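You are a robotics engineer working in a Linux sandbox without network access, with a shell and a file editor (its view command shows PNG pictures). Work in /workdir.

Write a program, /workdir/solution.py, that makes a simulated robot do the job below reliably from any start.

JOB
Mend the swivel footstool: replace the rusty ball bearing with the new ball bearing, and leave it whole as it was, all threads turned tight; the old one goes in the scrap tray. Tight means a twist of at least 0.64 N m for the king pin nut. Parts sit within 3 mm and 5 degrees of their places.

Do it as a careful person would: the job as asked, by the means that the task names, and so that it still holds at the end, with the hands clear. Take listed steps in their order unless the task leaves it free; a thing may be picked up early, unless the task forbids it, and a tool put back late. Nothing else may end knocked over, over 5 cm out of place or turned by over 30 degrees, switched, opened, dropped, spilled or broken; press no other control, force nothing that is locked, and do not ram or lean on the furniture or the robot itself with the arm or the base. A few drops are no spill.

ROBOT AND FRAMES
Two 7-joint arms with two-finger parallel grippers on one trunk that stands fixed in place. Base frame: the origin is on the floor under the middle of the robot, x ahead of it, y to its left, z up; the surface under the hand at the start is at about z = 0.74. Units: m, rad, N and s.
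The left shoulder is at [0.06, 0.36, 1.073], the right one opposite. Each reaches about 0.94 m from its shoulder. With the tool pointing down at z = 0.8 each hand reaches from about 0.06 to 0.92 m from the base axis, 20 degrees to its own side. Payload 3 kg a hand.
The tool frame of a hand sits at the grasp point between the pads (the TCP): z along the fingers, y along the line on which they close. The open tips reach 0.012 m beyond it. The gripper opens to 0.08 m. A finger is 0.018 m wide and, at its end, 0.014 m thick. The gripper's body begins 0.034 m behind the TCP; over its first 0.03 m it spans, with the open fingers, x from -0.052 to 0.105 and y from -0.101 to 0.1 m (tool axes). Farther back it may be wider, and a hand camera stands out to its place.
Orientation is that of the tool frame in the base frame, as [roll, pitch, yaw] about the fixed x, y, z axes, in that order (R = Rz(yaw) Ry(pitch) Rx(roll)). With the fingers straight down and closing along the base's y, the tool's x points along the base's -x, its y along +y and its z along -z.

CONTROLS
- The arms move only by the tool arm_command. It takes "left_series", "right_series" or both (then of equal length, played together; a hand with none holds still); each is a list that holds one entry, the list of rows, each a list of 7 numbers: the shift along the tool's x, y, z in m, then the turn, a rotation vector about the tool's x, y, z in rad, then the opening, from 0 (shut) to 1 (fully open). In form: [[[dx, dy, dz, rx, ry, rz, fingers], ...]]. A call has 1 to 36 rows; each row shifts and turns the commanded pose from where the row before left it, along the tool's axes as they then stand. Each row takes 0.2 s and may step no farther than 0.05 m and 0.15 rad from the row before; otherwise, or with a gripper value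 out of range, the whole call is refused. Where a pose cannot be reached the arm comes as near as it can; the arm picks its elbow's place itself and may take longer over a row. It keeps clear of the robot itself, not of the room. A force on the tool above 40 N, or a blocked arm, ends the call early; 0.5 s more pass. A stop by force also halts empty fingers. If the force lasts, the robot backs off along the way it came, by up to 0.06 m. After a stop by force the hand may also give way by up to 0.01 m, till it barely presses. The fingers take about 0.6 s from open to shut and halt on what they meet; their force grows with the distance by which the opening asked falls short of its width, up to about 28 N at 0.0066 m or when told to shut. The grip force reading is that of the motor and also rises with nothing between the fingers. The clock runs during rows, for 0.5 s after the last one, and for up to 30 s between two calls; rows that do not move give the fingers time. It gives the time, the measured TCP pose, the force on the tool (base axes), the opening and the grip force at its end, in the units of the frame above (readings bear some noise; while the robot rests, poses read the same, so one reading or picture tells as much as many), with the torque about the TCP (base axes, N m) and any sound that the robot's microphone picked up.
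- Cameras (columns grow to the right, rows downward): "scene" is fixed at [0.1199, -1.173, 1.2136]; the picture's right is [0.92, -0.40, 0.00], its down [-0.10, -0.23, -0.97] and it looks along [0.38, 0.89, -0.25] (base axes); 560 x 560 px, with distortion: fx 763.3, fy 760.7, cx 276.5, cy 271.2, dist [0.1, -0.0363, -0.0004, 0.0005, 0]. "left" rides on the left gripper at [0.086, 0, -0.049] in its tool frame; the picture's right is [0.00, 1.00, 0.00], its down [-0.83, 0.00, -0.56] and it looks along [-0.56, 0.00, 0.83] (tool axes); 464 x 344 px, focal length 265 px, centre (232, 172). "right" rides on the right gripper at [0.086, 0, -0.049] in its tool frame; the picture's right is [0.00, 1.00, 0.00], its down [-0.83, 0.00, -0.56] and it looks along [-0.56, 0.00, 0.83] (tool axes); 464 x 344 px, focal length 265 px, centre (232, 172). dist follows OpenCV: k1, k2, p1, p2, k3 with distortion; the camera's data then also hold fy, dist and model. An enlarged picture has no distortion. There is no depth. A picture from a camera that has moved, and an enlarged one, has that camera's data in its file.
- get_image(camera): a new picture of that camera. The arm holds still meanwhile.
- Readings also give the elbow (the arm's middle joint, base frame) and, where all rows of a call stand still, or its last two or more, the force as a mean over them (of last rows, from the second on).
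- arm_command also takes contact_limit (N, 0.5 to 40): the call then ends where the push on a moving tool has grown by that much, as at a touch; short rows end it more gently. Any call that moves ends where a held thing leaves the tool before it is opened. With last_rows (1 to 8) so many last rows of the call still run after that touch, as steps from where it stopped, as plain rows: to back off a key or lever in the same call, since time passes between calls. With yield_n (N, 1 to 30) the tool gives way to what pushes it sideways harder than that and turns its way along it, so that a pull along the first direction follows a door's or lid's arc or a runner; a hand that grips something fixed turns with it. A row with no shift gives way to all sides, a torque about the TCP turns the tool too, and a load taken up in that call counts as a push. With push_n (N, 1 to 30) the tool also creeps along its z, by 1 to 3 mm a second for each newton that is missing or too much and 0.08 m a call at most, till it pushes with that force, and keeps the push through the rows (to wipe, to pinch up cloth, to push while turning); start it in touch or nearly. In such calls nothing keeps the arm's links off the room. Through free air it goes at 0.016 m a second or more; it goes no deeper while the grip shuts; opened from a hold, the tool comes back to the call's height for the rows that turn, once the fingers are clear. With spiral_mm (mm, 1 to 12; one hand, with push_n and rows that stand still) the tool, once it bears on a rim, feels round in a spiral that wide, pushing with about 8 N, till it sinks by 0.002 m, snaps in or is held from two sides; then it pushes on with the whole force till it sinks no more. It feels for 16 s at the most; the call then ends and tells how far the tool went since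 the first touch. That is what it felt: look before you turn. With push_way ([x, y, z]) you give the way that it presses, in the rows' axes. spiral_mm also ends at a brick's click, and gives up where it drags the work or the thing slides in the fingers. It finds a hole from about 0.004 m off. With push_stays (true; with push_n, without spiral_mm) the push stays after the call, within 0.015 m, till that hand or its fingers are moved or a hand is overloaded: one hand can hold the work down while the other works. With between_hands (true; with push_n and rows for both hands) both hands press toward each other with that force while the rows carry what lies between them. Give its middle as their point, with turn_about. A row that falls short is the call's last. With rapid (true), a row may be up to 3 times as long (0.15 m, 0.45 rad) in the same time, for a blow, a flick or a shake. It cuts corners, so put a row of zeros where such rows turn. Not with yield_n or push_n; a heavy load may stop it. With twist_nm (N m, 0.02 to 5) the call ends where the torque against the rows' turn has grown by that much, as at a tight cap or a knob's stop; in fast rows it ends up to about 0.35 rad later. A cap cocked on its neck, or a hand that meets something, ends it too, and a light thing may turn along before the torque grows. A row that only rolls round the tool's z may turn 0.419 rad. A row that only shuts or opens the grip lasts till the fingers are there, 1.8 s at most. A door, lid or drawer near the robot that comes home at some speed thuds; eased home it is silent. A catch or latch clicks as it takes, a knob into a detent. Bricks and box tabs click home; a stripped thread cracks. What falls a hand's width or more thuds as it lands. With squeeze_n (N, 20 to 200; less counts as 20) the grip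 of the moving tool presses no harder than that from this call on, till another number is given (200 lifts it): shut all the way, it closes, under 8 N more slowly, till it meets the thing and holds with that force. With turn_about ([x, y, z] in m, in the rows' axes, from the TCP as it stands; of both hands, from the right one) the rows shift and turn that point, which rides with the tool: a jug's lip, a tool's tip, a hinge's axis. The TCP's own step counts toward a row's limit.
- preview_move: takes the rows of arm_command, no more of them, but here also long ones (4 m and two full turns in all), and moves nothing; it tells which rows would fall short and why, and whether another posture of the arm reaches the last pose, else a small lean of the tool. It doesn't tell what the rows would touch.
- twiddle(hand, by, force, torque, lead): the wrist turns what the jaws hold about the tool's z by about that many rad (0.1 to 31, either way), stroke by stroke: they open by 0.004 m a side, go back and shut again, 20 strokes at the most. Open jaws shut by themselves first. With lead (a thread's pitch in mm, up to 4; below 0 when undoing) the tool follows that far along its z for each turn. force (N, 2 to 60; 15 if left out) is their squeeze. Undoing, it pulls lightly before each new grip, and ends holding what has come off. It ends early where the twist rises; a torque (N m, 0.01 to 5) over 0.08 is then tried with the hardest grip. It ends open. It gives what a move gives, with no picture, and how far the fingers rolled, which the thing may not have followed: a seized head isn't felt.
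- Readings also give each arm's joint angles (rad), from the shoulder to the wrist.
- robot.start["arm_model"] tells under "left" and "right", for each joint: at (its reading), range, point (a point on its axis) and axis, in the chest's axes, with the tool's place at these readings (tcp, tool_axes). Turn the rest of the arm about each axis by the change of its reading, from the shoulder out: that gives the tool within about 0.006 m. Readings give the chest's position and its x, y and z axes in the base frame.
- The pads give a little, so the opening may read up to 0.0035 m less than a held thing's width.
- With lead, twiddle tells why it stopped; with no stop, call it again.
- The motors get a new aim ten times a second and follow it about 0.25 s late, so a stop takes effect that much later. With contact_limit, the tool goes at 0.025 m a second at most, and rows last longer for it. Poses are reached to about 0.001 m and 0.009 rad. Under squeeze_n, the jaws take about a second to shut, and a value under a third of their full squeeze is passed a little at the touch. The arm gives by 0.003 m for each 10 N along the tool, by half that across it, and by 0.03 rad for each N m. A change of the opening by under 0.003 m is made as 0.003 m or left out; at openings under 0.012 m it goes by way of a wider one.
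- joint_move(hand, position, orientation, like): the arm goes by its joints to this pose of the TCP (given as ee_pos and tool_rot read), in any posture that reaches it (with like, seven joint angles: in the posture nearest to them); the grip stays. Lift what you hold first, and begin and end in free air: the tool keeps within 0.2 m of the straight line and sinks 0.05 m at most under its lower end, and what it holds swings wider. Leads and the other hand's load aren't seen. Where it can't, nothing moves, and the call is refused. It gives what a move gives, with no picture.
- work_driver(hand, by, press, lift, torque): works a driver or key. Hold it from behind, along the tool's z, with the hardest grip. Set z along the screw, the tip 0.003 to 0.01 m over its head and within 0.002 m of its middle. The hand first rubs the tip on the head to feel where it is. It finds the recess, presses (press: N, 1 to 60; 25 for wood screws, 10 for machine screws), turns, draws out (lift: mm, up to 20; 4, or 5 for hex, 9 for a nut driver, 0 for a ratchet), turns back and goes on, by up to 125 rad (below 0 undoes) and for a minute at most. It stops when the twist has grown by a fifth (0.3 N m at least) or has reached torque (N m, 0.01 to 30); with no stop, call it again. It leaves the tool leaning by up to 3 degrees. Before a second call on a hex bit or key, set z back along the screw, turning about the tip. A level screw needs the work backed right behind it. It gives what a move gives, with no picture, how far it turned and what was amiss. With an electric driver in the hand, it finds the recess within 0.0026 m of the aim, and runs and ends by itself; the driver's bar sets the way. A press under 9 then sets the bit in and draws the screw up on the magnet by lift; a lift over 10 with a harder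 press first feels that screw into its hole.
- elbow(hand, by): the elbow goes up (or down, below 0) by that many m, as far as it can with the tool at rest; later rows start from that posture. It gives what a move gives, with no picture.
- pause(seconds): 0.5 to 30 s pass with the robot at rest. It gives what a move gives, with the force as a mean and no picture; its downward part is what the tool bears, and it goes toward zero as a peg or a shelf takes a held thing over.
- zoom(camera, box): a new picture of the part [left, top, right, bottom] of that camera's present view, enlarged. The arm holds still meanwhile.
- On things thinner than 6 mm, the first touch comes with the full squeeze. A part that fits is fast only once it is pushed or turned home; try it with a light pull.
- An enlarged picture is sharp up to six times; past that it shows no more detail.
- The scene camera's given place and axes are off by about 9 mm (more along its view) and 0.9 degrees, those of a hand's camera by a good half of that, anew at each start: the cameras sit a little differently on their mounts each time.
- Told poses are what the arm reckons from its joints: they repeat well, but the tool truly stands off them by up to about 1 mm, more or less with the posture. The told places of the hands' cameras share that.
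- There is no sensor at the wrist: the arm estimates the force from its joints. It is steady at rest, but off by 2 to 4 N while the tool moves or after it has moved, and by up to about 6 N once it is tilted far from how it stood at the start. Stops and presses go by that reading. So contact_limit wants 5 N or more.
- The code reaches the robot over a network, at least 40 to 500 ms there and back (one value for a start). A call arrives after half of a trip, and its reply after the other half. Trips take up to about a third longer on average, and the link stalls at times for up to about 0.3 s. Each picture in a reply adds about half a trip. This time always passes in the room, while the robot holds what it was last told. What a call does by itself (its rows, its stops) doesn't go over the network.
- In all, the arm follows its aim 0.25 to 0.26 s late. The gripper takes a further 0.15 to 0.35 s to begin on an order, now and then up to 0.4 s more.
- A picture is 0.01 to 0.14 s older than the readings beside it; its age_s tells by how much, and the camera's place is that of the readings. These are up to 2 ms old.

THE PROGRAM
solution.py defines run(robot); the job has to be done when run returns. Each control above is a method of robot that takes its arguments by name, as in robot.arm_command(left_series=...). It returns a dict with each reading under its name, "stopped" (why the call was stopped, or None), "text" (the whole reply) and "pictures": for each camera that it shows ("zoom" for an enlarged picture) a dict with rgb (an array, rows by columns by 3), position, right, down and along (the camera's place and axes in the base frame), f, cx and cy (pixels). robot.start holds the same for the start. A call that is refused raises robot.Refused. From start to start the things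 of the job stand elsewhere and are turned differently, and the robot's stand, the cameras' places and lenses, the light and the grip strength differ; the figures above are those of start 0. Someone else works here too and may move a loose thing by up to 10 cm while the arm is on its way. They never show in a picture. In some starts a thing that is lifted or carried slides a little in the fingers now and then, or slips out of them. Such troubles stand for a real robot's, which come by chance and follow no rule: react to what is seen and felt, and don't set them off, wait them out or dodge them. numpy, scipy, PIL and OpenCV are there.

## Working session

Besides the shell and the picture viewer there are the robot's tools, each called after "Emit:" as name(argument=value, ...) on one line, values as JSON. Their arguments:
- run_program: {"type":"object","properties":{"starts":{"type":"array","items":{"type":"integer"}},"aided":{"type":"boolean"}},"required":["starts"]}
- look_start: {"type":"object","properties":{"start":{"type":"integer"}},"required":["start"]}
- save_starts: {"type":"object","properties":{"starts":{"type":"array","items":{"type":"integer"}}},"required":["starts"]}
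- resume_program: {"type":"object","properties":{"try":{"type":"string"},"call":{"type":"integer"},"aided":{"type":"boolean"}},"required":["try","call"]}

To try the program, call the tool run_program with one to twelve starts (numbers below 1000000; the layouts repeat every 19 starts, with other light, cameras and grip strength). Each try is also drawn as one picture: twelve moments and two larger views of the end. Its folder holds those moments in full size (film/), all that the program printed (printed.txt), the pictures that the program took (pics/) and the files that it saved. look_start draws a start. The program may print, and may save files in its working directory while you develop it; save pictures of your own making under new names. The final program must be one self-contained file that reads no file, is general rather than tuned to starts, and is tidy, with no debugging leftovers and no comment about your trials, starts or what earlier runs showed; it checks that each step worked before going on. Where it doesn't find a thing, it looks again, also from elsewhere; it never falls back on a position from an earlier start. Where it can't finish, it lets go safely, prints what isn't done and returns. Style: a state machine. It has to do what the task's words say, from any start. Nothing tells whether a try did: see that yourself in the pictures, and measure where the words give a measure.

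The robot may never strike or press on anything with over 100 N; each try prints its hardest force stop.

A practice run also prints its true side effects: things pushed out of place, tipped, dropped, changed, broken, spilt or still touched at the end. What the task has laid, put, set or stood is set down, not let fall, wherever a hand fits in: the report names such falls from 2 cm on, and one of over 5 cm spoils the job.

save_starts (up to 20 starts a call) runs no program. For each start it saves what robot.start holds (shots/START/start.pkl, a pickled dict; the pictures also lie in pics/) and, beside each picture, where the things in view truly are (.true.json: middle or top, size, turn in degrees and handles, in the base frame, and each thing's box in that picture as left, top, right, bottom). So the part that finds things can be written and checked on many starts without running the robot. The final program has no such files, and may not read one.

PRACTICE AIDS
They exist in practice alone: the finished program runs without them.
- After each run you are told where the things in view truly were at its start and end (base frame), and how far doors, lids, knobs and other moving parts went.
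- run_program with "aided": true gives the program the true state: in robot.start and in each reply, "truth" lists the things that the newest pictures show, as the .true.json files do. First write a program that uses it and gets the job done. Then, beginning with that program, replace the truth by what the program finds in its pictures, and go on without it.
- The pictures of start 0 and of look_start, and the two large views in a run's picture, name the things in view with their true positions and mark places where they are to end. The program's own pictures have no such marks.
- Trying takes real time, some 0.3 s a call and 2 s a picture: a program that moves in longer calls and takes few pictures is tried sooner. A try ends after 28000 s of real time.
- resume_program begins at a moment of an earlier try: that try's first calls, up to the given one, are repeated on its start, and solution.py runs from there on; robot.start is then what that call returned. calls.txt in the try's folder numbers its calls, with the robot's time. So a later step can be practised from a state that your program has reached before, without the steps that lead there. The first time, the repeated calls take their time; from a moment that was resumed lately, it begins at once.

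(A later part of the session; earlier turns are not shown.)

```bash
cd /workdir && cat src/p2_*.py src/p3_*.py
```

```text
# ---------------------------------------------------------------- vision

def camera_pose(picture):
    axes = np.stack([picture["right"], picture["down"], picture["along"]], 1)
    left, _, right = np.linalg.svd(axes)
    matrix = np.eye(4)
    matrix[:3, :3] = left @ right
    matrix[:3, 3] = picture["position"]
    return matrix


class Camera:
    """A hand camera: its told place on the hand and the correction found for it."""

    def __init__(self, picture, hand):
        self.on_hand = inverse(hand) @ camera_pose(picture)
        self.mount = self.expected_mount = np.zeros(6)
        self.mount_spread = np.array([0.004] * 3 + [0.008] * 3)
        self.calibrated = False
        self.focal = picture["f"]
        self.centre = np.array([picture["cx"], picture["cy"]])
        self.size = np.array(picture["rgb"].shape[1::-1])

    def zoom_box(self, hand, points):
        """The part of the view that shows these points, or None for all of it."""
        local = transform(inverse(hand @ self.on_hand @ from_twist(self.mount)), points)
        pixels = self.centre + self.focal * local[:, :2] / np.maximum(local[:, 2:], 0.01)
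        low, high = np.clip([pixels.min(0), pixels.max(0)], 0, self.size)
        share = max(((high - low) / self.size).max(), 1 / 6)
        if share > 0.85:
            return None
        extent = np.ceil(self.size * share)
        corner = np.clip(np.round((low + high - extent) / 2), 0, self.size - extent)
        return [int(value) for value in (*corner, *(corner + extent))]


class View:
    """One picture of a hand camera."""

    def __init__(self, picture, camera, opening):
        self.image = np.asarray(picture["rgb"], np.float32)
        self.camera = camera
        self.told = camera_pose(picture)
        self.hand = self.told @ inverse(camera.on_hand)
        self.focal = picture["f"]
        self.centre = np.array([picture["cx"], picture["cy"]])
        self.open_sight = np.ones(self.image.shape[:2], np.uint8)
        self.open_sight[[0, -1]] = self.open_sight[:, [0, -1]] = 0
        for side in (-1, 1):
            for section in FINGER_SECTIONS:
                corners = [(x, side * (opening / 2 + y), z) for y, z in section for x in (-0.011, 0.011)]
                pixels = self.project(transform(self.hand, corners))
                cv2.fillConvexPoly(self.open_sight, cv2.convexHull(pixels.astype(np.int32)), 0)

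    def pose(self, mount=None):
        return self.told @ from_twist(self.camera.mount if mount is None else mount)

    def project(self, points, mount=None):
        local = transform(inverse(self.pose(mount)), points)
        return self.centre + self.focal * local[..., :2] / np.maximum(local[..., 2:], 1e-3)

    def pixel_size(self, point):
        return np.linalg.norm(point - self.pose()[:3, 3], axis=-1) / self.focal

    def in_sight(self, pixels):
        height, width = self.open_sight.shape
        column = np.clip(pixels[..., 0], 0, width - 1).astype(int)
        row = np.clip(pixels[..., 1], 0, height - 1).astype(int)
        return self.open_sight[row, column] > 0

    def sample(self, pixels, image=None):
        """The colours at an array of pixels of any shape."""
        flat = np.clip(pixels.reshape(len(pixels), -1, 2) - 0.5, -5, 5000).astype(np.float32)
        colours = cv2.remap(self.image if image is None else image, flat[..., 0], flat[..., 1],
                            cv2.INTER_LINEAR, borderMode=cv2.BORDER_REPLICATE)
        return colours.reshape(*pixels.shape[:-1], 3)

    def smoothed(self, point, cell):
        return cv2.GaussianBlur(self.image, (0, 0), max(0.5, 0.45 * cell / self.pixel_size(point)))

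    def facing(self, outline, place):
        """The points and tangents of an outline that are not hidden by its own walls."""
        eye = transform(inverse(place), self.pose()[:3, 3])
        rays = eye - outline.points
        shown = (rays * outline.walls).sum(1) >= 0.1 * np.linalg.norm(rays, axis=1) * outline.walls.any(1)
        return outline.points[shown], outline.tangents[shown]


def edge_field(image):
    """Edge direction (as a doubled angle) weighted by a strength that saturates at 1."""
    image = cv2.GaussianBlur(image, (0, 0), 0.7)
    gx = cv2.Sobel(image, cv2.CV_32F, 1, 0, scale=1 / 8)
    gy = cv2.Sobel(image, cv2.CV_32F, 0, 1, scale=1 / 8)
    xx, yy, xy = (cv2.transform(product, np.full((1, 3), 1 / 3)) for product in (gx * gx, gy * gy, gx * gy))
    strength = np.sqrt(xx + yy) + 1e-3
    return np.dstack([xx - yy, 2 * xy]) / (strength * (strength + 4.0))[..., None]


def match(view, outline, guesses, reach, cell):
    """Slides the outline round each guess, in its own plane; gives (score, pose), best first."""
    image = view.smoothed(guesses[0][:3, 3], cell)
    steps = int(reach / cell)
    found = []
    for guess in guesses:
        points, tangents = view.facing(outline, guess)
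        eye = transform(inverse(guess), view.pose()[:3, 3])
        if eye[2] - max(0.0, points[:, 2].max()) < 0.012:
            continue
        flat = eye[:2] + (points[:, :2] - eye[:2]) * eye[2] / (eye[2] - points[:, 2:])
        cells = np.round(flat / cell).astype(int)
        low, high = cells.min(0) - 2, cells.max(0) + 3
        template = np.zeros((*(high - low)[::-1], 2), np.float32)
        doubled = 2 * np.arctan2(tangents[:, 1], tangents[:, 0])
        np.add.at(template, tuple((cells - low).T[::-1]), -np.stack([np.cos(doubled), np.sin(doubled)], 1))
        x, y = np.meshgrid(*(np.arange(a - steps, b + steps) * cell for a, b in zip(low, high)))
        pixels = view.project(transform(guess, np.dstack([x, y, 0 * x])))
        field = edge_field(view.sample(pixels, image)) * view.in_sight(pixels)[..., None]
        scores = cv2.matchTemplate(field, template, cv2.TM_CCORR) / len(points)
        for _ in range(1 if steps < 30 else 3):
            _, score, _, (column, row) = cv2.minMaxLoc(scores)
            found.append((score, guess @ pose((column - steps) * cell, (row - steps) * cell)))
            cv2.circle(scores, (column, row), 8, -1.0, -1)
    return sorted(found, key=lambda item: -item[0])


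Edges = namedtuple("Edges", "view points pixels normals noise quality")


def find_edges(view, outline, place, reach):
    """The edge nearest to each point of the outline, sought across it as far as reach."""
    points, tangents = view.facing(outline, place)
    pixels = view.project(transform(place, points))
    seen = view.in_sight(pixels)
    points, tangents, pixels = points[seen], tangents[seen], pixels[seen]
    if len(points) < 8:
        return Edges(view, points, pixels, pixels, np.ones(len(points)), 0.0)
    along = view.project(transform(place, points + 1e-4 * tangents)) - pixels
    along /= np.linalg.norm(along, axis=1, keepdims=True)
    normals = along[:, ::-1] * [1, -1]
    size = view.pixel_size(transform(place, points))
    reach = max(2.0, reach / np.median(size))
    offsets = np.arange(-reach - 3, reach + 3.01, 0.5)
    strip = view.sample(pixels[:, None, None] + offsets[:, None, None] * normals[:, None, None]
                        + np.array([-2.0, 0.0, 2.0])[:, None] * along[:, None, None])
    slope = np.linalg.norm(gaussian_filter1d(strip.mean(2), 1.6, axis=1, order=1), axis=2) * 2 / math.sqrt(3)
    peaks = (slope >= np.roll(slope, 1, 1)) & (slope >= np.roll(slope, -1, 1)) & (np.abs(offsets) <= reach)
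    worth = peaks * slope / (slope + 10.0) * np.exp(-0.5 * (offsets / (0.7 * reach)) ** 2)
    index, best = np.arange(len(points)), np.clip(worth.argmax(1), 1, len(offsets) - 2)
    before, peak, after = (slope[index, best + step] for step in (-1, 0, 1))
    shift = offsets[best] + 0.25 * (before - after) / np.minimum(before - 2 * peak + after, -1e-6)
    sideways = np.linalg.norm(strip[index, best, 2] - strip[index, best, 0], axis=1) / 4 / math.sqrt(3)
    good = peaks[index, best] & (peak > 1.5) & (sideways < 0.5 * peak)
    close = np.abs(shift) < np.maximum(0.8, outline.slack / size)
    quality = (good * close * np.minimum(peak / 4, 1)).sum() / max(len(points), 0.5 * len(seen))
    return Edges(view, points[good], (pixels + shift[:, None] * normals)[good], normals[good],
                 np.hypot(0.3, 0.3 * outline.slack / size[good]), quality)


def solve(edge_sets, place, expected, spread, softness=1.0, camera=None):
    """The pose that lays the outline on its edges; with a camera, also that camera's mount."""
    state = to_twist(inverse(expected) @ place)
    prior, spread = np.zeros(6), np.asarray(spread, float)
    if camera:
        state, prior = np.r_[state, camera.mount], np.r_[prior, camera.expected_mount]
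        spread = np.r_[spread, camera.mount_spread]

    def misfit(values):
        trial, mount = expected @ from_twist(values[:6]), values[6:] if camera else None
        return np.concatenate([
            ((e.view.project(transform(trial, e.points), mount) - e.pixels) * e.normals).sum(1) / e.noise
            for e in edge_sets])

    for _ in range(4):
        errors = misfit(state)
        slopes = np.stack([(misfit(state + step) - errors) / 1e-6 for step in np.eye(len(state)) * 1e-6], 1)
        weighted = slopes.T * 0.25 / (1 + (errors / (1.5 * softness)) ** 2)
        state = state - np.linalg.solve(weighted @ slopes + np.diag(spread ** -2.0),
                                        weighted @ errors + (state - prior) * spread ** -2.0)
    if camera:
        camera.mount = state[6:]
    return expected @ from_twist(state[:6])


Sighting = namedtuple("Sighting", "place quality edges")


def refine(view, outline, place, cell, spread):
    """Fits the outline closely, from a pose that is right to about a cell."""
    expected = place
    for reach, softness in ((2.5, 4.0), (1.5, 2.0), (1.0, 1.0), (0.6, 1.0)):
        place = solve([find_edges(view, outline, place, reach * cell)], place, expected, spread, softness)
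    edges = find_edges(view, outline, place, 0.6 * cell)
    return Sighting(place, edges.quality, edges)


def locate(view, outline, guesses, reach, cell, spread, tries=4):
    """The best close fit of the outline round the guesses."""
    fits = [refine(view, outline, place, cell, spread)
            for _, place in match(view, outline, guesses, reach, cell)[:tries]]
    return max(fits, key=lambda fit: fit.quality, default=Sighting(guesses[0], 0.0, None))


# ---------------------------------------------------------------- arms

class Setback(Exception):
    """A step went wrong in a way that a fresh attempt may mend."""


class Lost(Setback):
    """The thing in hand has slipped out of the fingers."""


class Arm:
    """One arm with its gripper and camera."""

    TOOL_AXES = np.array([-1.0, 1.0, -1.0])
    WRIST_BEHIND, WRIST_ASIDE = 0.207, 0.088
    FULL_OPENING = 0.08

    def __init__(self, robot, side, team):
        start = robot.start
        model = start["arm_model"][side]
        self.robot, self.side, self.team = robot, side, team
        self.shoulder = start["chest position"] + np.array(model["point"][1]) @ np.array(start["chest axes"])
        self.roll_sense = np.sign(model["axis"][6][2])
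        self.roll_range = np.sort(np.array(model["range"][6]) * self.roll_sense)
        self.read(start)
        self.aim = self.pose
        self.opening = self.FULL_OPENING
        self.camera = Camera(start["pictures"][side], self.pose)
        self.load = self.held = self.taken = None
        self.midline = 0.0
        team.append(self)

    def read(self, reply):
        side = self.side
        self.pose = pose(*reply[f"{side}_ee_pos"])
        self.pose[:3, :3] = Rotation.from_euler("xyz", reply[f"{side}_tool_rot"]).as_matrix() * self.TOOL_AXES
        self.force = np.array(reply[f"{side}_contact_force"])
        self.torque = np.array(reply[f"{side}_ft_torque"])
        self.width = reply[f"{side}_gripper_width"]
        self.squeeze = reply[f"{side}_grip_force"]
        self.last_joint = reply[f"{side}_joint angles"][6] * self.roll_sense

    def take_reply(self, reply):
        """Takes in the readings of both arms; a stop sets every aim to the measured pose."""
        DBG.reply = reply  #dbg
        for arm in self.team:
            arm.read(reply)
            if reply["stopped"]:
                arm.aim = arm.pose
        if reply["stopped"] and "as much as was asked" not in reply["stopped"]: log(self.side, "STOP", reply["stopped"][:150], fmt(self.pose), self.force)  #dbg
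        if self.load and self.width < self.load.width - 0.008:
            lost, self.load = self.load, None
            lost.place, lost.last_seen, lost.on_stool = None, self.pose, False
            self.aim = self.pose
            raise Lost(f"the {lost.name} slipped out of the fingers")
        return reply["stopped"]

    def roll(self, hand, near=None):
        """The wrist's last joint at this pose, as the hand's turn away from the arm's direction."""
        near = self.roll_range.mean() if near is None else near
        return near + wrap(yaw_of(hand) - bearing_to(self.shoulder, hand[:3, 3]) - near)

    def stretch(self, hand):
        """How far the wrist is from the shoulder at this pose."""
        axis = hand[:3, 2]
        span = hand[:3, 3] + self.WRIST_BEHIND * axis - self.shoulder
        along = span @ axis
        return math.hypot(along, np.linalg.norm(span - along * axis) - self.WRIST_ASIDE)

    def reaches(self, hand, stretch=0.70, margin=0.12):
        low, high = self.roll_range
        return 0.27 < self.stretch(hand) < stretch and low + margin < self.roll(hand) < high - margin

    def gripping(self, place, grip):
        """The pose at which the fingers, whose middle lies a little off the TCP, close evenly."""
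        return place @ grip @ pose(y=-self.midline)

    def route(self, goal, step):
        """Poses on a straight way to the goal, turning the way that the wrist allows."""
        first = self.roll(self.aim, self.last_joint)
        last = self.roll(goal, first) if abs(self.roll(goal, first) - first) < 0.2 else self.roll(goal)
        ends = []
        for hand, roll in ((self.aim, first), (goal, last)):
            yaw = bearing_to(self.shoulder, hand[:3, 3]) + roll
            ends.append(np.r_[hand[:3, 3], yaw, to_twist(pose(yaw=-yaw) @ hand)[3:]])
        change = ends[1] - ends[0]
        turn = abs(change[3]) + np.linalg.norm(change[4:])
        count = max(1, math.ceil(max(np.linalg.norm(change[:3]) / step, turn / 0.14)))
        stops = (ends[0] + change * k / count for k in range(1, count + 1))
        return [pose(*stop[:4]) @ from_twist(np.r_[0, 0, 0, stop[4:]]) for stop in stops]

    def play(self, poses, **options):
        """Runs through the poses; gives the reason if the robot stopped on the way."""
        poses = [*poses, poses[-1]]
        for first in range(0, len(poses), 36):
            rows = []
            for hand in poses[first:first + 36]:
                twist = to_twist(inverse(self.aim) @ hand) * np.tile(self.TOOL_AXES, 2)
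                rows.append([*twist.tolist(), self.opening / self.FULL_OPENING])
                self.aim = hand
            stopped = self.take_reply(self.robot.arm_command(**{f"{self.side}_series": [rows]}, **options))
            if "out of reach" in DBG.reply["text"]: log("REACH", self.side, fmt(self.aim), fmt(self.pose), [v for k, v in DBG.reply.items() if "out of reach" in k])  #dbg
            if stopped:
                return stopped
            miss = to_twist(inverse(self.aim) @ self.pose)
            give = np.linalg.norm(self.force) / 1200
            if np.linalg.norm(miss[:3]) > 0.015 + give or np.linalg.norm(miss[3:]) > 0.1:
                log("SHORT", self.side, fmt(self.aim), fmt(self.pose), DBG.reply[self.side + "_joint angles"])  #dbg
                self.aim = self.pose
                raise Setback(f"the {self.side} arm fell short of its way")
        return None

    def go(self, goal, step=None):
        """Moves through free air."""
        stopped = self.play(self.route(goal, step or (0.03 if self.load else 0.045)))
        if stopped:
            raise Setback(f"the {self.side} arm was stopped: {stopped}")

    def settle(self, goal, within=0.0004):
        """Goes to the goal and works off the error that the arm is left with."""
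        self.go(goal)
        for _ in range(5):
            miss = to_twist(inverse(self.pose) @ goal)
            if np.linalg.norm(miss[:3]) < within and np.linalg.norm(miss[3:]) < 0.01:
                break
            self.go(self.aim @ from_twist(0.8 * miss))

    def feel(self, shift, limit=6.0, step=0.002):
        """Shifts the hand slowly; tells whether it touched something on the way."""
        return bool(self.play(self.route(pose(*shift) @ self.aim, step), contact_limit=limit))

    def feel_to(self, height, limit=6.0, step=0.002):
        return self.feel((0, 0, height - self.pose[2, 3]), limit, step)

    def set_fingers(self, opening):
        self.opening = float(np.clip(opening, 0.0, self.FULL_OPENING))
        self.play([self.aim] * 2)

    def look(self, points=None):
        """A picture of the hand camera, enlarged on the given points where that helps."""
        return self.look_into(None if points is None else self.camera.zoom_box(self.pose, points))

    def look_into(self, box):
        if box:
            reply = self.robot.zoom(camera=self.side, box=box)
        else:
            reply = self.robot.get_image(camera=self.side)
        DBG.picture(reply, self)  #dbg
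        return View(reply["pictures"]["zoom" if box else self.side], self.camera, self.width)
```

```bash
cd /workdir && cat src/p4_*.py src/p5_*.py
```

```text
# ---------------------------------------------------------------- the table

TABLE = 0.74


def tint(colours):
    """Colour without brightness: log red and log blue over green."""
    logs = np.log(np.asarray(colours, np.float32) + 8.0)
    return logs[..., ::2] - logs[..., 1:2]


class TableMap:
    """Where the table has been seen to be bare, and where only low things lie on it."""

    CELL = 0.005

    def __init__(self):
        x, y = np.meshgrid(np.arange(0.1, 1.2, self.CELL), np.arange(-0.7, 0.9, self.CELL), indexing="ij")
        self.points = np.dstack([x, y, np.full_like(x, TABLE)])
        self.bare, self.low = np.zeros((2, *x.shape), bool)

    def add(self, view):
        """Marks the large even patch that has the colour most common in this view."""
        pixels = view.project(self.points)
        seen = view.in_sight(pixels)
        colours = cv2.medianBlur(view.sample(pixels, cv2.medianBlur(view.image, 5)), 3)
        tints = tint(colours)
        counts, reds, blues = np.histogram2d(*tints[seen].T, bins=40, range=[[-1, 1], [-1, 1]])
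        counts = cv2.GaussianBlur(counts, (0, 0), 1.0) * (blues[None, :-1] > reds[:-1, None] + 0.08)
        red, blue = np.unravel_index(counts.argmax(), counts.shape)
        alike = np.linalg.norm(tints - [reds[red] + 0.025, blues[blue] + 0.025], axis=2) < 0.19
        logs = np.log(colours + 8.0)
        contrast = cv2.morphologyEx(logs, cv2.MORPH_GRADIENT, np.ones((3, 3))).max(2)
        _, patches = cv2.connectedComponents((seen & alike & (contrast < 0.12)).astype(np.uint8), connectivity=4)
        sizes = np.bincount(patches[patches > 0], minlength=2)
        patch = (patches == sizes.argmax()) & (patches > 0)
        self.bare |= cv2.morphologyEx(patch.astype(np.uint8), cv2.MORPH_CLOSE, np.ones((5, 5))) > 0

    def within(self, centre, radius):
        return np.linalg.norm(self.points[..., :2] - centre[:2], axis=2) < radius

    def under(self, thing, margin=0.0):
        return np.any([self.within(transform(thing.place, (x, 0, 0)), radius + margin)
                       for x, radius in thing.footprint], axis=0)

    def clearance(self, free):
        """A function that gives the distance from points to the nearest cell that is not free."""
        distances = cv2.distanceTransform(free.astype(np.uint8), cv2.DIST_L2, 5) * self.CELL

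        def at(points):
            cells = np.round((np.asarray(points)[..., :2] - self.points[0, 0, :2]) / self.CELL).astype(int)
            cells = np.clip(cells, 0, np.array(free.shape) - 1)
            return distances[cells[..., 0], cells[..., 1]]
        return at


# ---------------------------------------------------------------- finding and handling

PIN_TOP = 0.884
TIPS = 0.012
HAND_RADIUS = 0.115
HAND_OUTLINE = [(x, side * y, 0) for side in (-1, 1)
                for x, y in ((0.052, 0.03), (0.032, 0.1), (-0.032, 0.1), (-0.105, 0.03))]
SURE = 0.55

# How far a pose may stray from the expected one: along x, y, z, and about them.
UPRIGHT = [0.01, 0.01, 0.0001, 0.001, 0.001, 0.1]
LYING = [0.01, 0.01, 0.0015, 0.01, 0.01, 0.1]
ROUGHLY = [0.01, 0.01, 0.008, 0.02, 0.02, 0.1]
IN_HAND = [0.005, 0.001, 0.003, 0.01, 0.1, 0.03]


class Stuck(Exception):
    """The job cannot go on."""


class Bench:
    """The two arms, the things on the table, and the ways to find and move them."""

    def __init__(self, robot):
        self.robot = robot
        self.arms = []
        self.left, self.right = Arm(robot, "left", self.arms), Arm(robot, "right", self.arms)
        self.table = TableMap()
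        self.stool = None
        self.lookouts = [(arm, pose(x, y, 1.08, 0, radians(pitch))) for arm, x, y, pitch in (
            (self.right, 0.48, -0.16, 34), (self.right, 0.68, -0.14, 26),
            (self.left, 0.48, 0.36, 34), (self.left, 0.68, 0.28, 26))]

        self.seat = Thing("seat", SEAT, 0.046, 0.002, 2 * pi, [(0, 0.12)], seated=0.025, detail=SLOTS,
                          grips=[pose(z=-0.008, yaw=yaw) for yaw in (0, pi)], width=0.030, standoff=0.11)
        self.nut = Thing("nut", NUT, 0.0082, 0.0004, pi / 3, [(0, 0.04)], seated=0.0,
                         grips=[pose(z=0.005, yaw=pi / 6)], width=0.017, standoff=0.045)
        self.cross = Thing("cross", CROSS, 0.008, 0.0012, pi / 2, [(0, 0.095)], seated=-0.009, standoff=0.1,
                           grips=[pose(z=0.005, yaw=(k + 0.5) * pi / 2) for k in range(4)], width=0.052)
        self.ring = Thing("ring", RING, 0.009, 0.0007, 0, [(0, 0.057)], seated=-0.017,
                          grips=[pose(z=0.0042)], width=0.056)
        self.rusty, self.new = (Thing(name, BEARING, 0.009, 0.0007, 0, [(0, 0.054)], seated=-0.027,
                                      grips=[pose(z=0.0042)], width=0.050)
                                for name in ("rusty bearing", "new bearing"))
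        self.spanner = Thing("spanner", SPANNER, 0.0064, 0.0015, 2 * pi,
                             [(0, 0.035), (-0.066, 0.045), (-0.13, 0.035), (-0.18, 0.03)], detail=JAW,
                             grips=[pose(-0.066, -0.0023, 0.007, pi)], width=0.018, standoff=0.1)
        self.tray = Thing("tray", TRAY, 0.025, 0.0015, pi, [(0, 0.085)])
        self.pin = Thing("king pin", PIN, 0.0, 0.0003, 0, [(0, 0.12)], seated=0.0)
        self.base = Thing("base", FEET, 0.03, 0.002, pi / 2, [(0, 0.14)])
        self.things = [self.seat, self.nut, self.cross, self.ring, self.rusty, self.new, self.spanner, self.tray,
                       self.pin]

    # ---- getting about

    def other(self, arm):
        return self.right if arm is self.left else self.left

    def travel(self, arm, goal):
        """Goes up, across above everything on the table, and down to the goal."""
        height = max(goal[2, 3], 0.965 if self.seat.on_stool or arm.load is self.seat else 0.935)
        if distance(arm.aim, goal) > 0.03 or np.linalg.norm(to_twist(inverse(arm.aim) @ goal)[3:]) > 0.3:
            if arm.aim[2, 3] < height - 0.005:
                arm.go(raised(arm.aim, height - arm.aim[2, 3]))
            arm.go(raised(goal, height - goal[2, 3]))
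            arm.aim = arm.pose
        if np.linalg.norm(to_twist(inverse(arm.aim) @ goal)) > 0.005 or (not arm.load and
                                                                         abs(arm.width - arm.opening) > 0.004):
            arm.go(goal)
            arm.aim = arm.pose

    def park(self, arm):
        rest = pose(0.36, math.copysign(0.45, arm.shoulder[1]), 1.06)
        if distance(arm.aim, rest) > 0.02:
            self.travel(arm, rest)

    def use(self, arm, goal):
        """Brings an arm to the goal, with the other one out of its way."""
        self.park(self.other(arm))
        self.travel(arm, goal)

    def over(self, arm, point, height, roll=0.0):
        """The hand's pose straight over a point, with its wrist rolled this far from the middle."""
        return pose(*point[:2], point[2] + height, bearing_to(arm.shoulder, point) + roll)

    # ---- room on the table

    def lying(self, but=None):
        return [thing for thing in self.things if thing.place is not None and not thing.on_stool and thing is not but]

    def headroom(self, but=None):
        """The distance from points to whatever may stand tall enough to meet a lowered hand."""
        low = self.table.bare | self.table.low
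        low &= ~self.table.within(self.stool[:3, 3], 0.115 if self.seat.on_stool else 0.09)
        if self.seat in self.lying(but):
            low &= ~self.table.under(self.seat)
        return self.table.clearance(low)

    def easiest(self, arm, hands, thing=None):
        """The index of the hand pose that is in reach and has most room; None if none is in reach."""
        headroom = self.headroom(thing)
        costs = {}
        for index, hand in enumerate(hands):
            if arm.reaches(hand) and arm.reaches(raised(hand, max(0.0, 0.965 - hand[2, 3])), 0.71):
                room = headroom(transform(hand, HAND_OUTLINE)).min() if hand[2, 3] < TABLE + 0.08 else 1.0
                costs[index] = 40 * max(0.0, 0.04 - room) + 0.1 * abs(arm.roll(hand)) + 3 * tilt_of(hand)
        return min(costs, key=costs.get, default=None)

    def free_spot(self, thing, holder, taker):
        """A bare place on the table where one arm can lay the thing and another, or it, can take it up."""
        free = self.table.bare & ~self.table.within(self.stool[:3, 3], 0.15)
        for other in self.lying(thing):
            free &= ~self.table.under(other)
        space, headroom = self.table.clearance(free), self.headroom(thing)
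        wish = self.stool[:2, 3] + [-0.05, 0.3] if holder is taker is self.left else np.array([0.46, 0.0])
        points = self.table.points[::3, ::3].reshape(-1, 3)
        points = points[(headroom(points) > HAND_RADIUS + 0.015) & (space(points) > 0.04)]
        for point in points[np.argsort(np.linalg.norm(points[:, :2] - wish, axis=1))]:
            for roll in sorted(np.arange(-pi, pi, pi / 6), key=abs):
                laid = self.over(holder, point, 0.0, roll) @ holder.held
                place = pose(*laid[:2, 3], TABLE + thing.height, yaw_of(laid))
                if (all(space(transform(place, (x, 0, 0))) > radius + 0.01 for x, radius in thing.footprint)
                        and holder.reaches(place @ inverse(holder.held), 0.68, 0.3)
                        and any(taker.reaches(turned @ grip, 0.68, 0.5)
                                for turned in thing.alike(place) for grip in thing.grips)):
                    return place
        raise Stuck(f"there is no free place for the {thing.name}")

    # ---- looking

    def sight(self, arm, thing, guess, reach=0.01, span=0.08, spread=LYING, shape=None, heights=(0.0,), least=SURE):
        """Looks for the thing close to a guess, from where the hand is now."""
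        shape = shape or thing.shape
        view = arm.look(surroundings(shape, guess, reach))
        cell = max(thing.cell, view.pixel_size(guess[:3, 3]))
        guesses = [guess @ pose(z=height, yaw=turn) for turn in thing.turns(cell, span) for height in heights]
        found = locate(view, shape, guesses, reach, cell, spread)
        log("sight", arm.side, thing.name, fmt(found.place), "q%.2f" % found.quality, "off", np.round(1000 * (found.place - guess)[:3, 3], 1), DBG.true(thing.name))  #dbg
        return found if found.quality >= least and self.has_its_colour(thing, found) else None

    def has_its_colour(self, thing, found):
        """Tells the round parts apart: the old bearing is brown, the new one golden, the ring grey."""
        if thing not in (self.ring, self.rusty, self.new):
            return True
        view = found.edges.view
        face, around = (tint(view.sample(view.project(transform(found.place, arc(radius, 24)[0]))))
                        for radius in (22.5e-3, 0.045))
        red, blue = np.median(face, axis=0) - np.median(around, axis=0)
        brown = red > max(0.25, -0.8 * blue)
        log("tint", thing.name, "%.2f %.2f" % (red, blue))  #dbg
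        return brown if thing is self.rusty else not brown and (blue < -0.12 if thing is self.new else blue > -0.4)

    def confirm(self, arm, thing):
        """Makes sure that the thing is still where it was, and notes its exact place."""
        found = self.sight(arm, thing, thing.place, 0.015)
        if not found:
            thing.place, thing.last_seen = None, thing.place
            raise Setback(f"the {thing.name} is not where it was")
        thing.place = pose(*found.place[:3, 3], yaw_of(found.place if thing.period else thing.place))

    def scan(self, arm, thing):
        """Searches the camera's whole view for the thing, in enlarged tiles if it is small."""
        top = PIN_TOP + thing.seated if thing.on_stool else TABLE + thing.height
        width, height = arm.camera.size
        boxes = [None] if thing.cell > 0.0005 else [
            [int(value / 4) for value in (i * width, j * height, (i + 2) * width, (j + 2) * height)]
            for i in range(3) for j in range(3)]
        candidates = []
        for box in boxes:
            view = arm.look_into(box)
            eye = view.pose()
            ray = eye[:3, :3] @ [*((arm.camera.size / 2 - view.centre) / view.focal), 1]
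            middle = eye[:3, 3] + ray * (top - eye[2, 3]) / ray[2]
            cell = 2.5 * thing.cell
            reach = 0.55 * width * view.pixel_size(middle)
            candidates += match(view, thing.shape, [pose(*middle, turn) for turn in thing.turns(cell)], reach, cell)
        tried = []
        for score, guess in sorted(candidates, key=lambda candidate: -candidate[0]):
            if score < 0.3 or len(tried) == 4:
                break
            if not any(distance(guess, earlier) < 0.012 for earlier in tried):
                tried.append(guess)
                found = self.sight(arm, thing, guess, 0.012, 0.1, ROUGHLY)
                if found:
                    thing.place = pose(*found.place[:2, 3], top, yaw_of(found.place))
                    self.table.low |= self.table.under(thing, 0.09 if thing.on_stool else 0.01)
                    return True
        return False

    def search_stands(self, thing):
        """Places to search from: first round where the thing was last seen, then all over the table."""
        if thing.last_seen is not None:
            room = self.table.clearance(self.table.bare | self.table.low)
            for shift in ((0, 0), (-0.14, 0), (0, 0.2), (0, -0.2), (0.14, 0)):
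                target = np.r_[thing.last_seen[:2, 3] + shift, 1.03]
                arm = min(self.arms, key=lambda arm: np.linalg.norm(target - arm.shoulder) + 0.2 * bool(arm.load))
                for point in np.linspace(target, (0.5, 0.1, 1.03), 10):
                    stand = self.over(arm, point, 0.0) @ pose(pitch=radians(24))
                    if room(point) > HAND_RADIUS and arm.reaches(stand):
                        yield arm, stand
                        break
        for shift in ((0, 0), (-0.03, 0.1), (-0.03, -0.1)):
            yield from ((arm, pose(*shift) @ lookout) for arm, lookout in self.lookouts)

    def search(self, thing):
        """Searches for a thing whose place is not known."""
        for arm, stand in self.search_stands(thing):
            if not arm.load:
                arm.opening = arm.FULL_OPENING
            self.use(arm, stand)
            if self.scan(arm, thing):
                return
        raise Stuck(f"the {thing.name} is nowhere to be seen")

    def calibrate(self, arm, thing, shape, stands, height_spread):
        """Finds how the camera sits on the hand, from views of one thing taken from all round it."""
        camera, edge_sets, place = arm.camera, [], thing.place
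        spread = [0.05, 0.05, height_spread, 0.003, 0.003, 0.2]
        reach, heights = (0.004, (0.0,)) if camera.calibrated else (0.02, (-0.007, 0.0, 0.007))
        for roll, back, height in stands:
            middle = transform(place, shape.points.mean(0) * [1, 1, 0])
            hand = self.over(arm, middle, height, radians(roll)) @ pose(back)
            if arm.reaches(hand):
                arm.go(hand) if edge_sets else self.use(arm, hand)
                found = self.sight(arm, thing, place, reach, 0.04, ROUGHLY, shape, heights)
                if found:
                    edge_sets.append(found.edges)
                    for softness in (30, 8, 2):
                        place = solve(edge_sets, place, thing.place, spread, softness, camera)
        if len(edge_sets) >= 4:
            edge_sets = [find_edges(edges.view, shape, place, thing.cell) for edges in edge_sets]
            place = solve(edge_sets, place, thing.place, spread, 1.0, camera)
        log("calibrated", arm.side, camera.mount * 1000, fmt(place), [round(float(e.quality), 2) for e in edge_sets])  #dbg
        if len(edge_sets) < 4 or np.median([edges.quality for edges in edge_sets]) < 0.35:
            camera.mount = camera.expected_mount
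            thing.place, thing.last_seen = None, thing.place
            raise Setback(f"the views of the {thing.name} do not agree")
        camera.calibrated, camera.expected_mount = True, camera.mount
        camera.mount_spread = np.array([0.001] * 3 + [0.004] * 3)
        thing.place = level(place)

    def sight_load(self, arm):
        """The pose of the thing in hand, in the hand's frame, or None if it is not to be seen."""
        thing = arm.load
        shape = carried(thing.detail, arm.held)
        view = arm.look(surroundings(shape, arm.pose, 0.006))
        cell = min(thing.cell, 0.0007)
        for drops, pitches in (((0.0,), (0,)), ((0.002, 0.0, -0.002, -0.004, -0.006), range(-24, 25, 4))):
            guesses = [view.hand @ pose(z=drop, pitch=radians(pitch)) for drop in drops for pitch in pitches]
            found = locate(view, shape, guesses, 0.007, cell, IN_HAND, 1 if len(guesses) == 1 else 8)
            if found.quality > 0.8:
                break
        slide = inverse(view.hand) @ found.place
        log("grip", thing.name, fmt(slide @ arm.held), "q%.2f" % found.quality, "slide", np.round(1000 * slide[:3, 3], 1), "%.1f°" % math.degrees(to_twist(slide)[4]), "w", arm.width, DBG.true(thing.name))  #dbg
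        return slide @ arm.held if found.quality >= 0.4 else None

    def check_grip(self, arm):
        """Notes how the thing sits in the fingers, since it may have slid; tells whether it was seen."""
        held = self.sight_load(arm)
        if held is not None:
            arm.held = held
            if arm.load is not self.spanner:
                arm.midline = float(np.clip(held[1, 3], -0.003, 0.003))
        return held is not None

    # ---- taking and laying down

    def plan_grip(self, arm, thing, goals=None, leans=(0,)):
        """The thing's pose and the grip on it with which the arm takes it best, and reaches the goals."""
        options = []
        for lean in leans:
            for grip in thing.grips:
                grip = grip @ pose(pitch=-radians(lean))
                if all(arm.reaches(goal @ grip) for goal in goals or ()):
                    options += [(place, grip) for place in thing.alike(thing.place)]
        best = self.easiest(arm, [place @ grip for place, grip in options], thing)
        return None if best is None else options[best]

    def take(self, arm, thing, place, grip):
        """Looks at the thing once more from right above, and grips it."""
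        arm.opening = min(thing.width + 0.018, arm.FULL_OPENING)
        self.use(arm, raised(place @ grip, thing.standoff))
        thing.place = place
        self.confirm(arm, thing)
        hand = arm.gripping(thing.place, grip)
        arm.settle(raised(hand, 0.025 if thing is self.seat else thing.height + 0.005), 0.0007)
        self.lower_fingers(arm, thing, hand)
        held = inverse(arm.pose) @ thing.place
        arm.set_fingers(0.0)
        log("closed on", thing.name, arm.width, arm.squeeze, fmt(held), arm.force)  #dbg
        if not -0.004 < arm.width - thing.width < 0.005:
            arm.set_fingers(thing.width + 0.018)
            arm.go(raised(arm.aim, 0.04))
            raise Setback(f"the fingers missed the {thing.name}")
        arm.load, arm.held, arm.taken = thing, held, held
        if thing.home is None:
            thing.home = thing.place

    def lower_fingers(self, arm, thing, hand):
        """Lowers the open fingers round the thing; over the table they feel for it and stop just short."""
        bottom = hand[2, 3] - (0.0 if thing.on_stool or thing is self.seat else 0.006)
        for _ in range(2):
            touched = arm.feel_to(bottom, 6.0, 0.0012)
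            if not touched or arm.pose[2, 3] < hand[2, 3] + 0.002:
                log("lowered", touched, "%.1f" % (1000 * (arm.pose[2, 3] - hand[2, 3])))  #dbg
                if touched:
                    arm.go(raised(arm.pose, 0.0012))
                return
        arm.go(raised(arm.aim, 0.04))
        raise Setback(f"the fingers came down on top of the {thing.name}")

    def lift(self, arm):
        """Draws the thing just gripped straight up, off the table or the king pin."""
        thing = arm.load
        top = arm.pose[2, 3] + 0.025 + (max(0.0, thing.height - thing.seated) if thing.on_stool else 0.0)
        for _ in range(4):
            if not arm.feel_to(top, 15.0, 0.004):
                thing.place, thing.on_stool = None, False
                return
        arm.go(raised(thing.place @ inverse(arm.held), 0.001), 0.002)
        self.release(arm)
        raise Setback(f"the {thing.name} does not come away")

    def release(self, arm):
        """Opens the fingers and draws the hand up to where it sees the thing."""
        thing, arm.load = arm.load, None
        thing.place = level(arm.pose @ arm.held)
        arm.set_fingers(thing.width + 0.012)
        arm.go(raised(arm.aim, 0.02), 0.007)
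        arm.go(raised(arm.aim, thing.standoff - 0.02))

    def set_down(self, arm, place):
        """Lays the thing in hand at the place, lowering it until it is borne."""
        thing = arm.load
        self.use(arm, raised(place @ inverse(arm.held), 0.04))
        self.check_grip(arm)
        hand = place @ inverse(arm.held)
        arm.go(raised(hand, 0.012))
        for _ in range(3):
            touched = arm.feel_to(hand[2, 3] - 0.012, 6.0, 0.0015)
            if not touched or arm.pose[2, 3] < hand[2, 3] + 0.003:
                break
        log("set down", thing.name, touched, "%.1f" % (1000 * (arm.pose[2, 3] - hand[2, 3])), fmt(place))  #dbg
        if not touched or arm.pose[2, 3] > hand[2, 3] + 0.009:
            self.table.bare &= ~self.table.within(place[:3, 3], 0.06)
            arm.go(raised(hand, 0.04))
            raise Setback(f"the {thing.name} finds no rest there")
        self.release(arm)
        thing.place[2, 3] = place[2, 3]
        self.confirm(arm, thing)

    def put_aside(self, arm, taker=None):
        self.set_down(arm, self.free_spot(arm.load, arm, taker or arm))

    def carrier(self, thing, places):
        """An arm that can lay the thing at one of the places, and the first such place."""
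        for arm in sorted(self.arms, key=lambda arm: arm.load is not thing):
            grips = [inverse(arm.held)] if arm.load is thing else thing.grips
            for place in places:
                if any(arm.reaches(place @ grip) and arm.reaches(raised(place @ grip, 0.2)) for grip in grips):
                    return arm, place
        raise Stuck(f"the place for the {thing.name} is out of reach")

    def fetch(self, arm, thing, goals=None, lift=True):
        """Gets the thing into this hand; from out of its reach it comes by way of a nearer spot."""
        for _ in range(10):
            holder = next((holder for holder in self.arms if holder.load is thing), None)
            if holder is arm and tilt_of(arm.taken) < radians(3) and all(
                    arm.reaches(goal @ inverse(arm.held), 0.71, 0.05) for goal in goals or ()):
                return
            if holder:
                self.put_aside(holder, arm)
            elif arm.load:
                self.put_aside(arm)
            elif thing.place is None:
                self.search(thing)
            else:
                taker, place, grip = self.plan_taking(arm, thing, goals)
                if not taker.camera.calibrated:
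                    self.calibrate(taker, thing, thing.shape, [(0, -0.02, 0.26), (-50, 0.0, 0.2), (30, 0.0, 0.2),
                                   (90, 0.02, 0.2), (150, 0.04, 0.2), (60, 0.0, 0.27)], 0.0005)
                    continue
                self.take(taker, thing, place, grip)
                if lift:
                    self.lift(taker)
        raise Setback(f"the {thing.name} has not come to hand")

    def plan_taking(self, arm, thing, goals):
        """Which hand takes the thing up and how: this one if it can, upright rather than leaning."""
        for taker, its_goals, leans in ((arm, goals, (0,)), (self.other(arm), None, (0,)),
                                        (arm, None, (0, 10, 18)), (self.other(arm), None, (10, 18))):
            plan = self.plan_grip(taker, thing, its_goals, leans)
            if plan:
                return taker, *plan
        raise Stuck(f"the {thing.name} is out of reach")
```

```bash
cd /workdir && sed -n 1,330p src/p6_job.py
```

```text
# ---------------------------------------------------------------- the job

PITCH = 0.0015
PRESS, PRESS_RADIUS = 32.0, 0.08
TRAY_FLOOR = 0.004
TIGHT = 1.1


class Job(Bench):
    """The states of the job. Each does its step, checks it and names the next one."""

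    def __init__(self, robot):
        super().__init__(robot)
        self.interrupted = None
        self.setbacks = 0
        self.seat_yaw = self.seat_on_base = None
        self.nut_tight = False

    # ---- the stool

    def over_pin(self, height, roll=0.0):
        return self.over(self.left, self.stool[:3, 3], height, roll)

    def seat_of(self, thing, yaw=0.0):
        """The pose of a part in its place on the stool."""
        return pose(*self.stool[:2, 3], self.stool[2, 3] + thing.seated, yaw)

    def is_seated(self, thing):
        return thing.on_stool and abs(thing.place[2, 3] - self.seat_of(thing)[2, 3]) < 0.0022

    def follow_stool(self, axis):
        """Notes where the king pin, with all that is on it, now stands."""
        self.stool[:2, 3] = axis[:2, 3]
        for thing in self.things:
            if thing.on_stool and thing.place is not None:
                thing.place[:2, 3] = axis[:2, 3]

    def sight_axis(self, thing, height=0.0, spread=UPRIGHT, heights=(0.0,)):
        """Finds the king pin, or the nut at about this height on it, from where the left hand is."""
        guess = raised(self.seat_of(thing), height)
        for reach in (0.004, 0.02):
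            found = self.sight(self.left, thing, guess, reach, None, spread, None, heights)
            if found:
                thing.place = level(found.place)
                self.follow_stool(thing.place)
                return thing.place
        thing.place, thing.last_seen = None, guess
        raise Setback(f"the {thing.name} is not where it was")

    def sight_cross(self):
        arm, cross = self.left, self.cross
        self.use(arm, self.over_pin(0.1))
        guess = self.seat_of(cross, yaw_of(cross.place))
        found = self.sight(arm, cross, guess, 0.006, 0.1) or self.sight(arm, cross, guess, 0.03, pi / 4)
        if not found:
            cross.place, cross.last_seen = None, guess
            raise Setback("the cross is not where it was")
        cross.place = level(found.place)

    def base_yaw(self):
        """How the base's feet are turned, taken within an eighth of a turn of how the seat stood."""
        arm = self.left
        guess = pose(*self.stool[:2, 3], TABLE + self.base.height, self.seat_yaw)
        for roll in (0.0, -1.0):
            self.use(arm, self.over_pin(0.15, roll) @ pose(-0.04))
            found = self.sight(arm, self.base, guess, 0.004, pi / 4, least=0.3)
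            if found:
                return yaw_of(found.place)
        raise Setback("the base's feet are not to be seen")

    def working_yaw(self):
        """The swivel's turn at which an arm of the cross points at the right shoulder."""
        return self.seat_yaw + wrap(bearing_to(self.stool[:3, 3], self.right.shoulder) - self.seat_yaw, pi / 2)

    # ---- states: taking stock

    def survey(self):
        """Maps the table and finds the stool, the spanner, the new bearing and the tray."""
        self.seat.on_stool = True
        for arm, lookout in self.lookouts:
            self.use(arm, lookout)
            for opening in (0.0, arm.FULL_OPENING):
                arm.set_fingers(opening)
                self.table.add(arm.look())
            if lookout[0, 3] > 0.6:
                for thing in [self.seat] if arm is self.left else [self.spanner, self.new, self.tray]:
                    if thing.place is None:
                        self.scan(arm, thing)
        for thing in (self.seat, self.new, self.spanner, self.tray):
            if thing.place is None:
                self.search(thing)
        return self.study_seat

    def study_seat(self):
        """Tells the seat's two ends apart by the corners of its slots, and calibrates the left camera on them."""
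        seat, arm = self.seat, self.left
        self.use(arm, self.over(arm, seat.place[:3, 3], 0.17) @ pose(-0.02))
        view = arm.look(surroundings(SLOTS, seat.place, 0.02))
        fits = [locate(view, SLOTS, [seat.place @ pose(z=height, yaw=way + turn) for turn in (-0.08, 0, 0.08)
                                     for height in (-0.006, 0.006)], 0.02, 0.0012, ROUGHLY) for way in (0, pi)]
        log("seat ways", [(fmt(f.place), round(float(f.quality), 2)) for f in fits])  #dbg
        best = max(fits, key=lambda fit: fit.quality)
        if best.quality < SURE:
            seat.place, seat.last_seen = None, seat.place
            raise Setback("the seat is not where it was")
        seat.place = pose(*best.place[:2, 3], seat.place[2, 3], yaw_of(best.place))
        self.calibrate(arm, seat, SLOTS, [(0, -0.02, 0.17), (-70, 0.0, 0.08), (-150, 0.0, 0.08),
                                          (-100, -0.02, 0.17), (20, 0.0, 0.08), (95, 0.0, 0.08)], 0.0005)
        self.stool = raised(seat.place, -seat.seated)
        self.seat_yaw = yaw_of(seat.place)
        return self.lift_seat

    # ---- states: taking the stool apart

    def lift_seat(self):
        """Swivels the seat so that the cross will be at hand, lifts it off and lays it aside."""
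        seat, arm = self.seat, self.left
        if seat.on_stool and not arm.load:
            swivelled = self.seat_of(seat, self.working_yaw())
            self.fetch(arm, seat, [swivelled], lift=False)
            arm.go(swivelled @ inverse(self.seat_of(seat, yaw_of(seat.place))) @ arm.aim)
            seat.place = level(arm.pose @ arm.held)
        if seat.on_stool:
            self.lift(arm)
        if arm.load:
            self.put_aside(arm)
        for thing in (self.nut, self.cross, self.ring, self.rusty, self.pin):
            thing.on_stool, thing.place = True, self.seat_of(thing, self.working_yaw())
        return self.study_nut

    def study_nut(self):
        """Feels the height of the nut, and refines the camera's mount on its sharp edges."""
        arm, nut = self.left, self.nut
        self.seat_on_base = self.seat_yaw - self.base_yaw()
        arm.opening = 0.006
        self.use(arm, self.over_pin(0.05))
        self.sight_axis(nut, 0.0, LYING, (-0.002, 0.0, 0.002))
        arm.go(self.over_pin(TIPS + 0.008))
        touched = arm.feel((0, 0, -0.016), 6.0, 0.0015)
        felt = arm.pose[2, 3] - TIPS
        log("nut felt at", felt, "seen at", nut.place[2, 3])  #dbg
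        arm.go(self.over_pin(0.05))
        if not touched or abs(felt - nut.place[2, 3]) > 0.004:
            raise Setback("the nut is not felt where it is seen")
        nut.place[2, 3] = felt
        arm.opening = 0.05
        self.calibrate(arm, nut, NUT, [(0, 0.0, 0.03), (-90, 0.0, 0.03), (-180, 0.0, 0.03), (-150, 0.055, 0.03),
                                       (-60, 0.0, 0.13), (30, 0.055, 0.03), (90, 0.0, 0.03)], 0.0001)
        self.stool[2, 3] = nut.place[2, 3]
        self.follow_stool(nut.place)
        return self.loosen_nut

    def loosen_nut(self):
        """Works the spanner until the nut turns freely."""
        if self.work_spanner(radians(45), 3.0) > 0.4:
            self.count_setback("the nut is still tight", 0.3)
            return self.loosen_nut
        return self.unscrew_nut

    def unscrew_nut(self):
        """Spins the loosened nut off with the fingers and lays it aside."""
        arm, nut = self.left, self.nut
        if arm.load is self.spanner:
            self.put_aside(arm)
        if nut.on_stool and not arm.load:
            before = self.fingers_round_nut(0.003)
            self.twiddle(-8.0 if before < 0.001 else -16.0)
            if arm.squeeze < 5 or abs(arm.width - nut.width) > 0.004:
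                arm.go(raised(arm.aim, 0.02), 0.005)
                if self.nut_height(before + 0.002) > before + 0.001:
                    return self.unscrew_nut
                self.count_setback("the nut does not follow the fingers")
                return self.loosen_nut if before < 0.001 else self.unscrew_nut
            arm.load, arm.opening = nut, 0.0
            arm.held = arm.taken = pose(y=arm.midline) @ inverse(nut.grips[0])
        if nut.on_stool:
            self.lift(arm)
        if arm.load:
            self.put_aside(arm)
        return self.strip_pin

    def strip_pin(self):
        """Takes the cross, the ring and the rusty bearing off the king pin, one at a time."""
        arm = self.left
        if not arm.load:
            thing = next((thing for thing in (self.cross, self.ring, self.rusty) if thing.on_stool), None)
            if thing is None:
                return self.scrap_bearing
            self.fetch(arm, thing)
        if arm.load is self.rusty:
            return self.scrap_bearing
        self.put_aside(arm)
        return self.strip_pin

    def tray_places(self):
        """Places on the tray's floor, turned so that the fingers open along its length."""
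        floor = raised(self.tray.place, TRAY_FLOOR + self.rusty.height - self.tray.height)
        return [floor @ pose(yaw=way + turn) for turn in (0, -0.3, 0.3) for way in (-pi / 2, pi / 2)]

    def is_scrapped(self):
        rusty, tray = self.rusty, self.tray
        return (rusty.place is not None and tray.place is not None and not rusty.on_stool
                and (np.abs(inverse(tray.place) @ rusty.place)[:2, 3] < (0.036, 0.026)).all())

    def scrap_bearing(self):
        """Lays the rusty bearing in the scrap tray."""
        if self.is_scrapped():
            return self.stack_pin
        arm, place = self.carrier(self.rusty, self.tray_places())
        self.fetch(arm, self.rusty)
        self.use(arm, raised(place @ inverse(arm.held), 0.13))
        self.confirm(arm, self.tray)
        self.set_down(*self.carrier(self.rusty, self.tray_places()))
        return self.scrap_bearing

    # ---- states: putting it together

    def stack_pin(self):
        """Puts the new bearing, the ring and the cross on the king pin, one at a time."""
        arm = self.left
        thing = next((thing for thing in (self.new, self.ring, self.cross) if not self.is_seated(thing)), None)
        if thing is None:
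            return self.start_nut
        if thing is self.cross:
            yaw = yaw_of(thing.home)
            self.fetch(arm, thing, [self.seat_of(thing, yaw)])
        else:
            self.fetch(arm, thing)
            yaw = yaw_of(self.over_pin(0.0) @ arm.held)
        self.line_up(yaw)
        self.lower_into_place(self.seat_of(thing, yaw), thing.height - thing.seated)
        self.release(arm)
        thing.on_stool = True
        self.confirm(arm, thing)
        if not self.is_seated(thing):
            raise Setback(f"the {thing.name} does not sit in its place")
        return self.stack_pin

    def line_up(self, yaw):
        """Brings the part in hand over the king pin, and looks at both."""
        arm = self.left
        self.use(arm, pose(*self.stool[:2, 3], self.stool[2, 3] + 0.06, yaw) @ inverse(arm.held))
        if not self.check_grip(arm) or tilt_of(arm.held) > radians(8):
            self.put_aside(arm)
            raise Setback("the part sits badly in the fingers")
        self.sight_axis(self.pin)

    def lower_into_place(self, place, depth):
        """Lowers the part in hand by this depth, over the king pin or into the cross's holes."""
        arm = self.left
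        hand = place @ inverse(arm.held)
        arm.go(raised(hand, depth + 0.01))
        arm.settle(raised(hand, depth + 0.003))
        spirals = [3.0, 5.0]
        for _ in range(8):
            before = arm.pose[2, 3]
            touched = arm.feel_to(hand[2, 3] - 0.007, 8.0)
            blocked = before - arm.pose[2, 3] < 0.0006
            log("inserted", touched, np.round(1000 * (arm.pose - hand)[:3, 3], 1), arm.force)  #dbg
            if touched and arm.pose[2, 3] < hand[2, 3] + (0.003 if blocked else 0.0015):
                return
            if not touched or (blocked and not spirals):
                break
            if blocked:
                arm.play([arm.aim] * 2, push_n=8.0, spiral_mm=spirals.pop(0))
                arm.aim = arm.pose
                log("spiral", fmt(arm.pose), DBG.reply["stopped"])  #dbg
        arm.go(raised(arm.aim, hand[2, 3] + depth + 0.01 - arm.pose[2, 3]), 0.004)
        raise Setback(f"the {arm.load.name} does not go into its place")

    def start_nut(self):
        """Sets the nut on the king pin and turns it until the thread holds it."""
        arm, nut = self.left, self.nut
        if nut.on_stool:
            return self.run_nut_down
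        self.fetch(arm, nut)
        yaw = yaw_of(self.over_pin(0.0, radians(105)) @ arm.held)
        self.line_up(yaw)
        hand = raised(self.seat_of(nut, yaw), nut.height) @ inverse(arm.held)
        arm.go(raised(hand, 0.01))
        arm.settle(raised(hand, 0.003))
        touched = arm.feel_to(hand[2, 3] - 0.007)
        log("nut on pin", touched, np.round(1000 * (arm.pose - hand)[:3, 3], 1), arm.force)  #dbg
        if touched:
            start = arm.aim @ arm.held
            log("turning", fmt(start))  #dbg
            arm.play([raised(start @ pose(yaw=-angle), -0.002 - PITCH * angle / (2 * pi)) @ inverse(arm.held)
                      for angle in np.linspace(0, radians(300), 40)])
            log("turned", fmt(arm.pose @ arm.held), arm.force, arm.torque)  #dbg
            arm.go(arm.pose)
        if not touched or not arm.feel((0, 0, 0.005), 6.0, 0.001):
            arm.go(raised(arm.aim, 0.02))
            raise Setback("the thread has not taken the nut")
        log("pulled", fmt(arm.pose @ arm.held))  #dbg
        self.release(arm)
        nut.on_stool = True
        return self.run_nut_down

    def run_nut_down(self):
        """Spins the nut down with the fingers until it sits."""
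        arm, nut = self.left, self.nut
        before = self.fingers_round_nut(0.0)
        stopped = self.twiddle(min(16.0, 2 * pi * max(before, 0.0) / PITCH + 2.0), torque=0.15)
        arm.go(raised(arm.aim, 0.02), 0.005)
        after = self.nut_height(max(0.0, before - 0.003))
        if stopped and after < 0.001:
            return self.tighten_nut
        if after > before - 0.0005:
            self.count_setback("the nut does not go down")
        return self.run_nut_down

    def tighten_nut(self):
        """Works the spanner until the twist is well over what is asked."""
        if self.work_spanner(radians(-50), TIGHT) < TIGHT:
            self.count_setback("the nut is not yet tight", 0.3)
            return self.tighten_nut
        self.nut_tight = True
        return self.return_spanner

    def return_spanner(self):
        spanner = self.spanner
        if spanner.place is not None and distance(spanner.place, spanner.home) < 0.025 and abs(
                wrap(yaw_of(spanner.place) - yaw_of(spanner.home))) < radians(12):
            return self.fit_seat
        home = pose(*spanner.home[:2, 3], TABLE + spanner.height, yaw_of(spanner.home))
        arm, place = self.carrier(spanner, [home])
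        self.fetch(arm, spanner, [place])
        self.set_down(arm, place)
        return self.return_spanner
```

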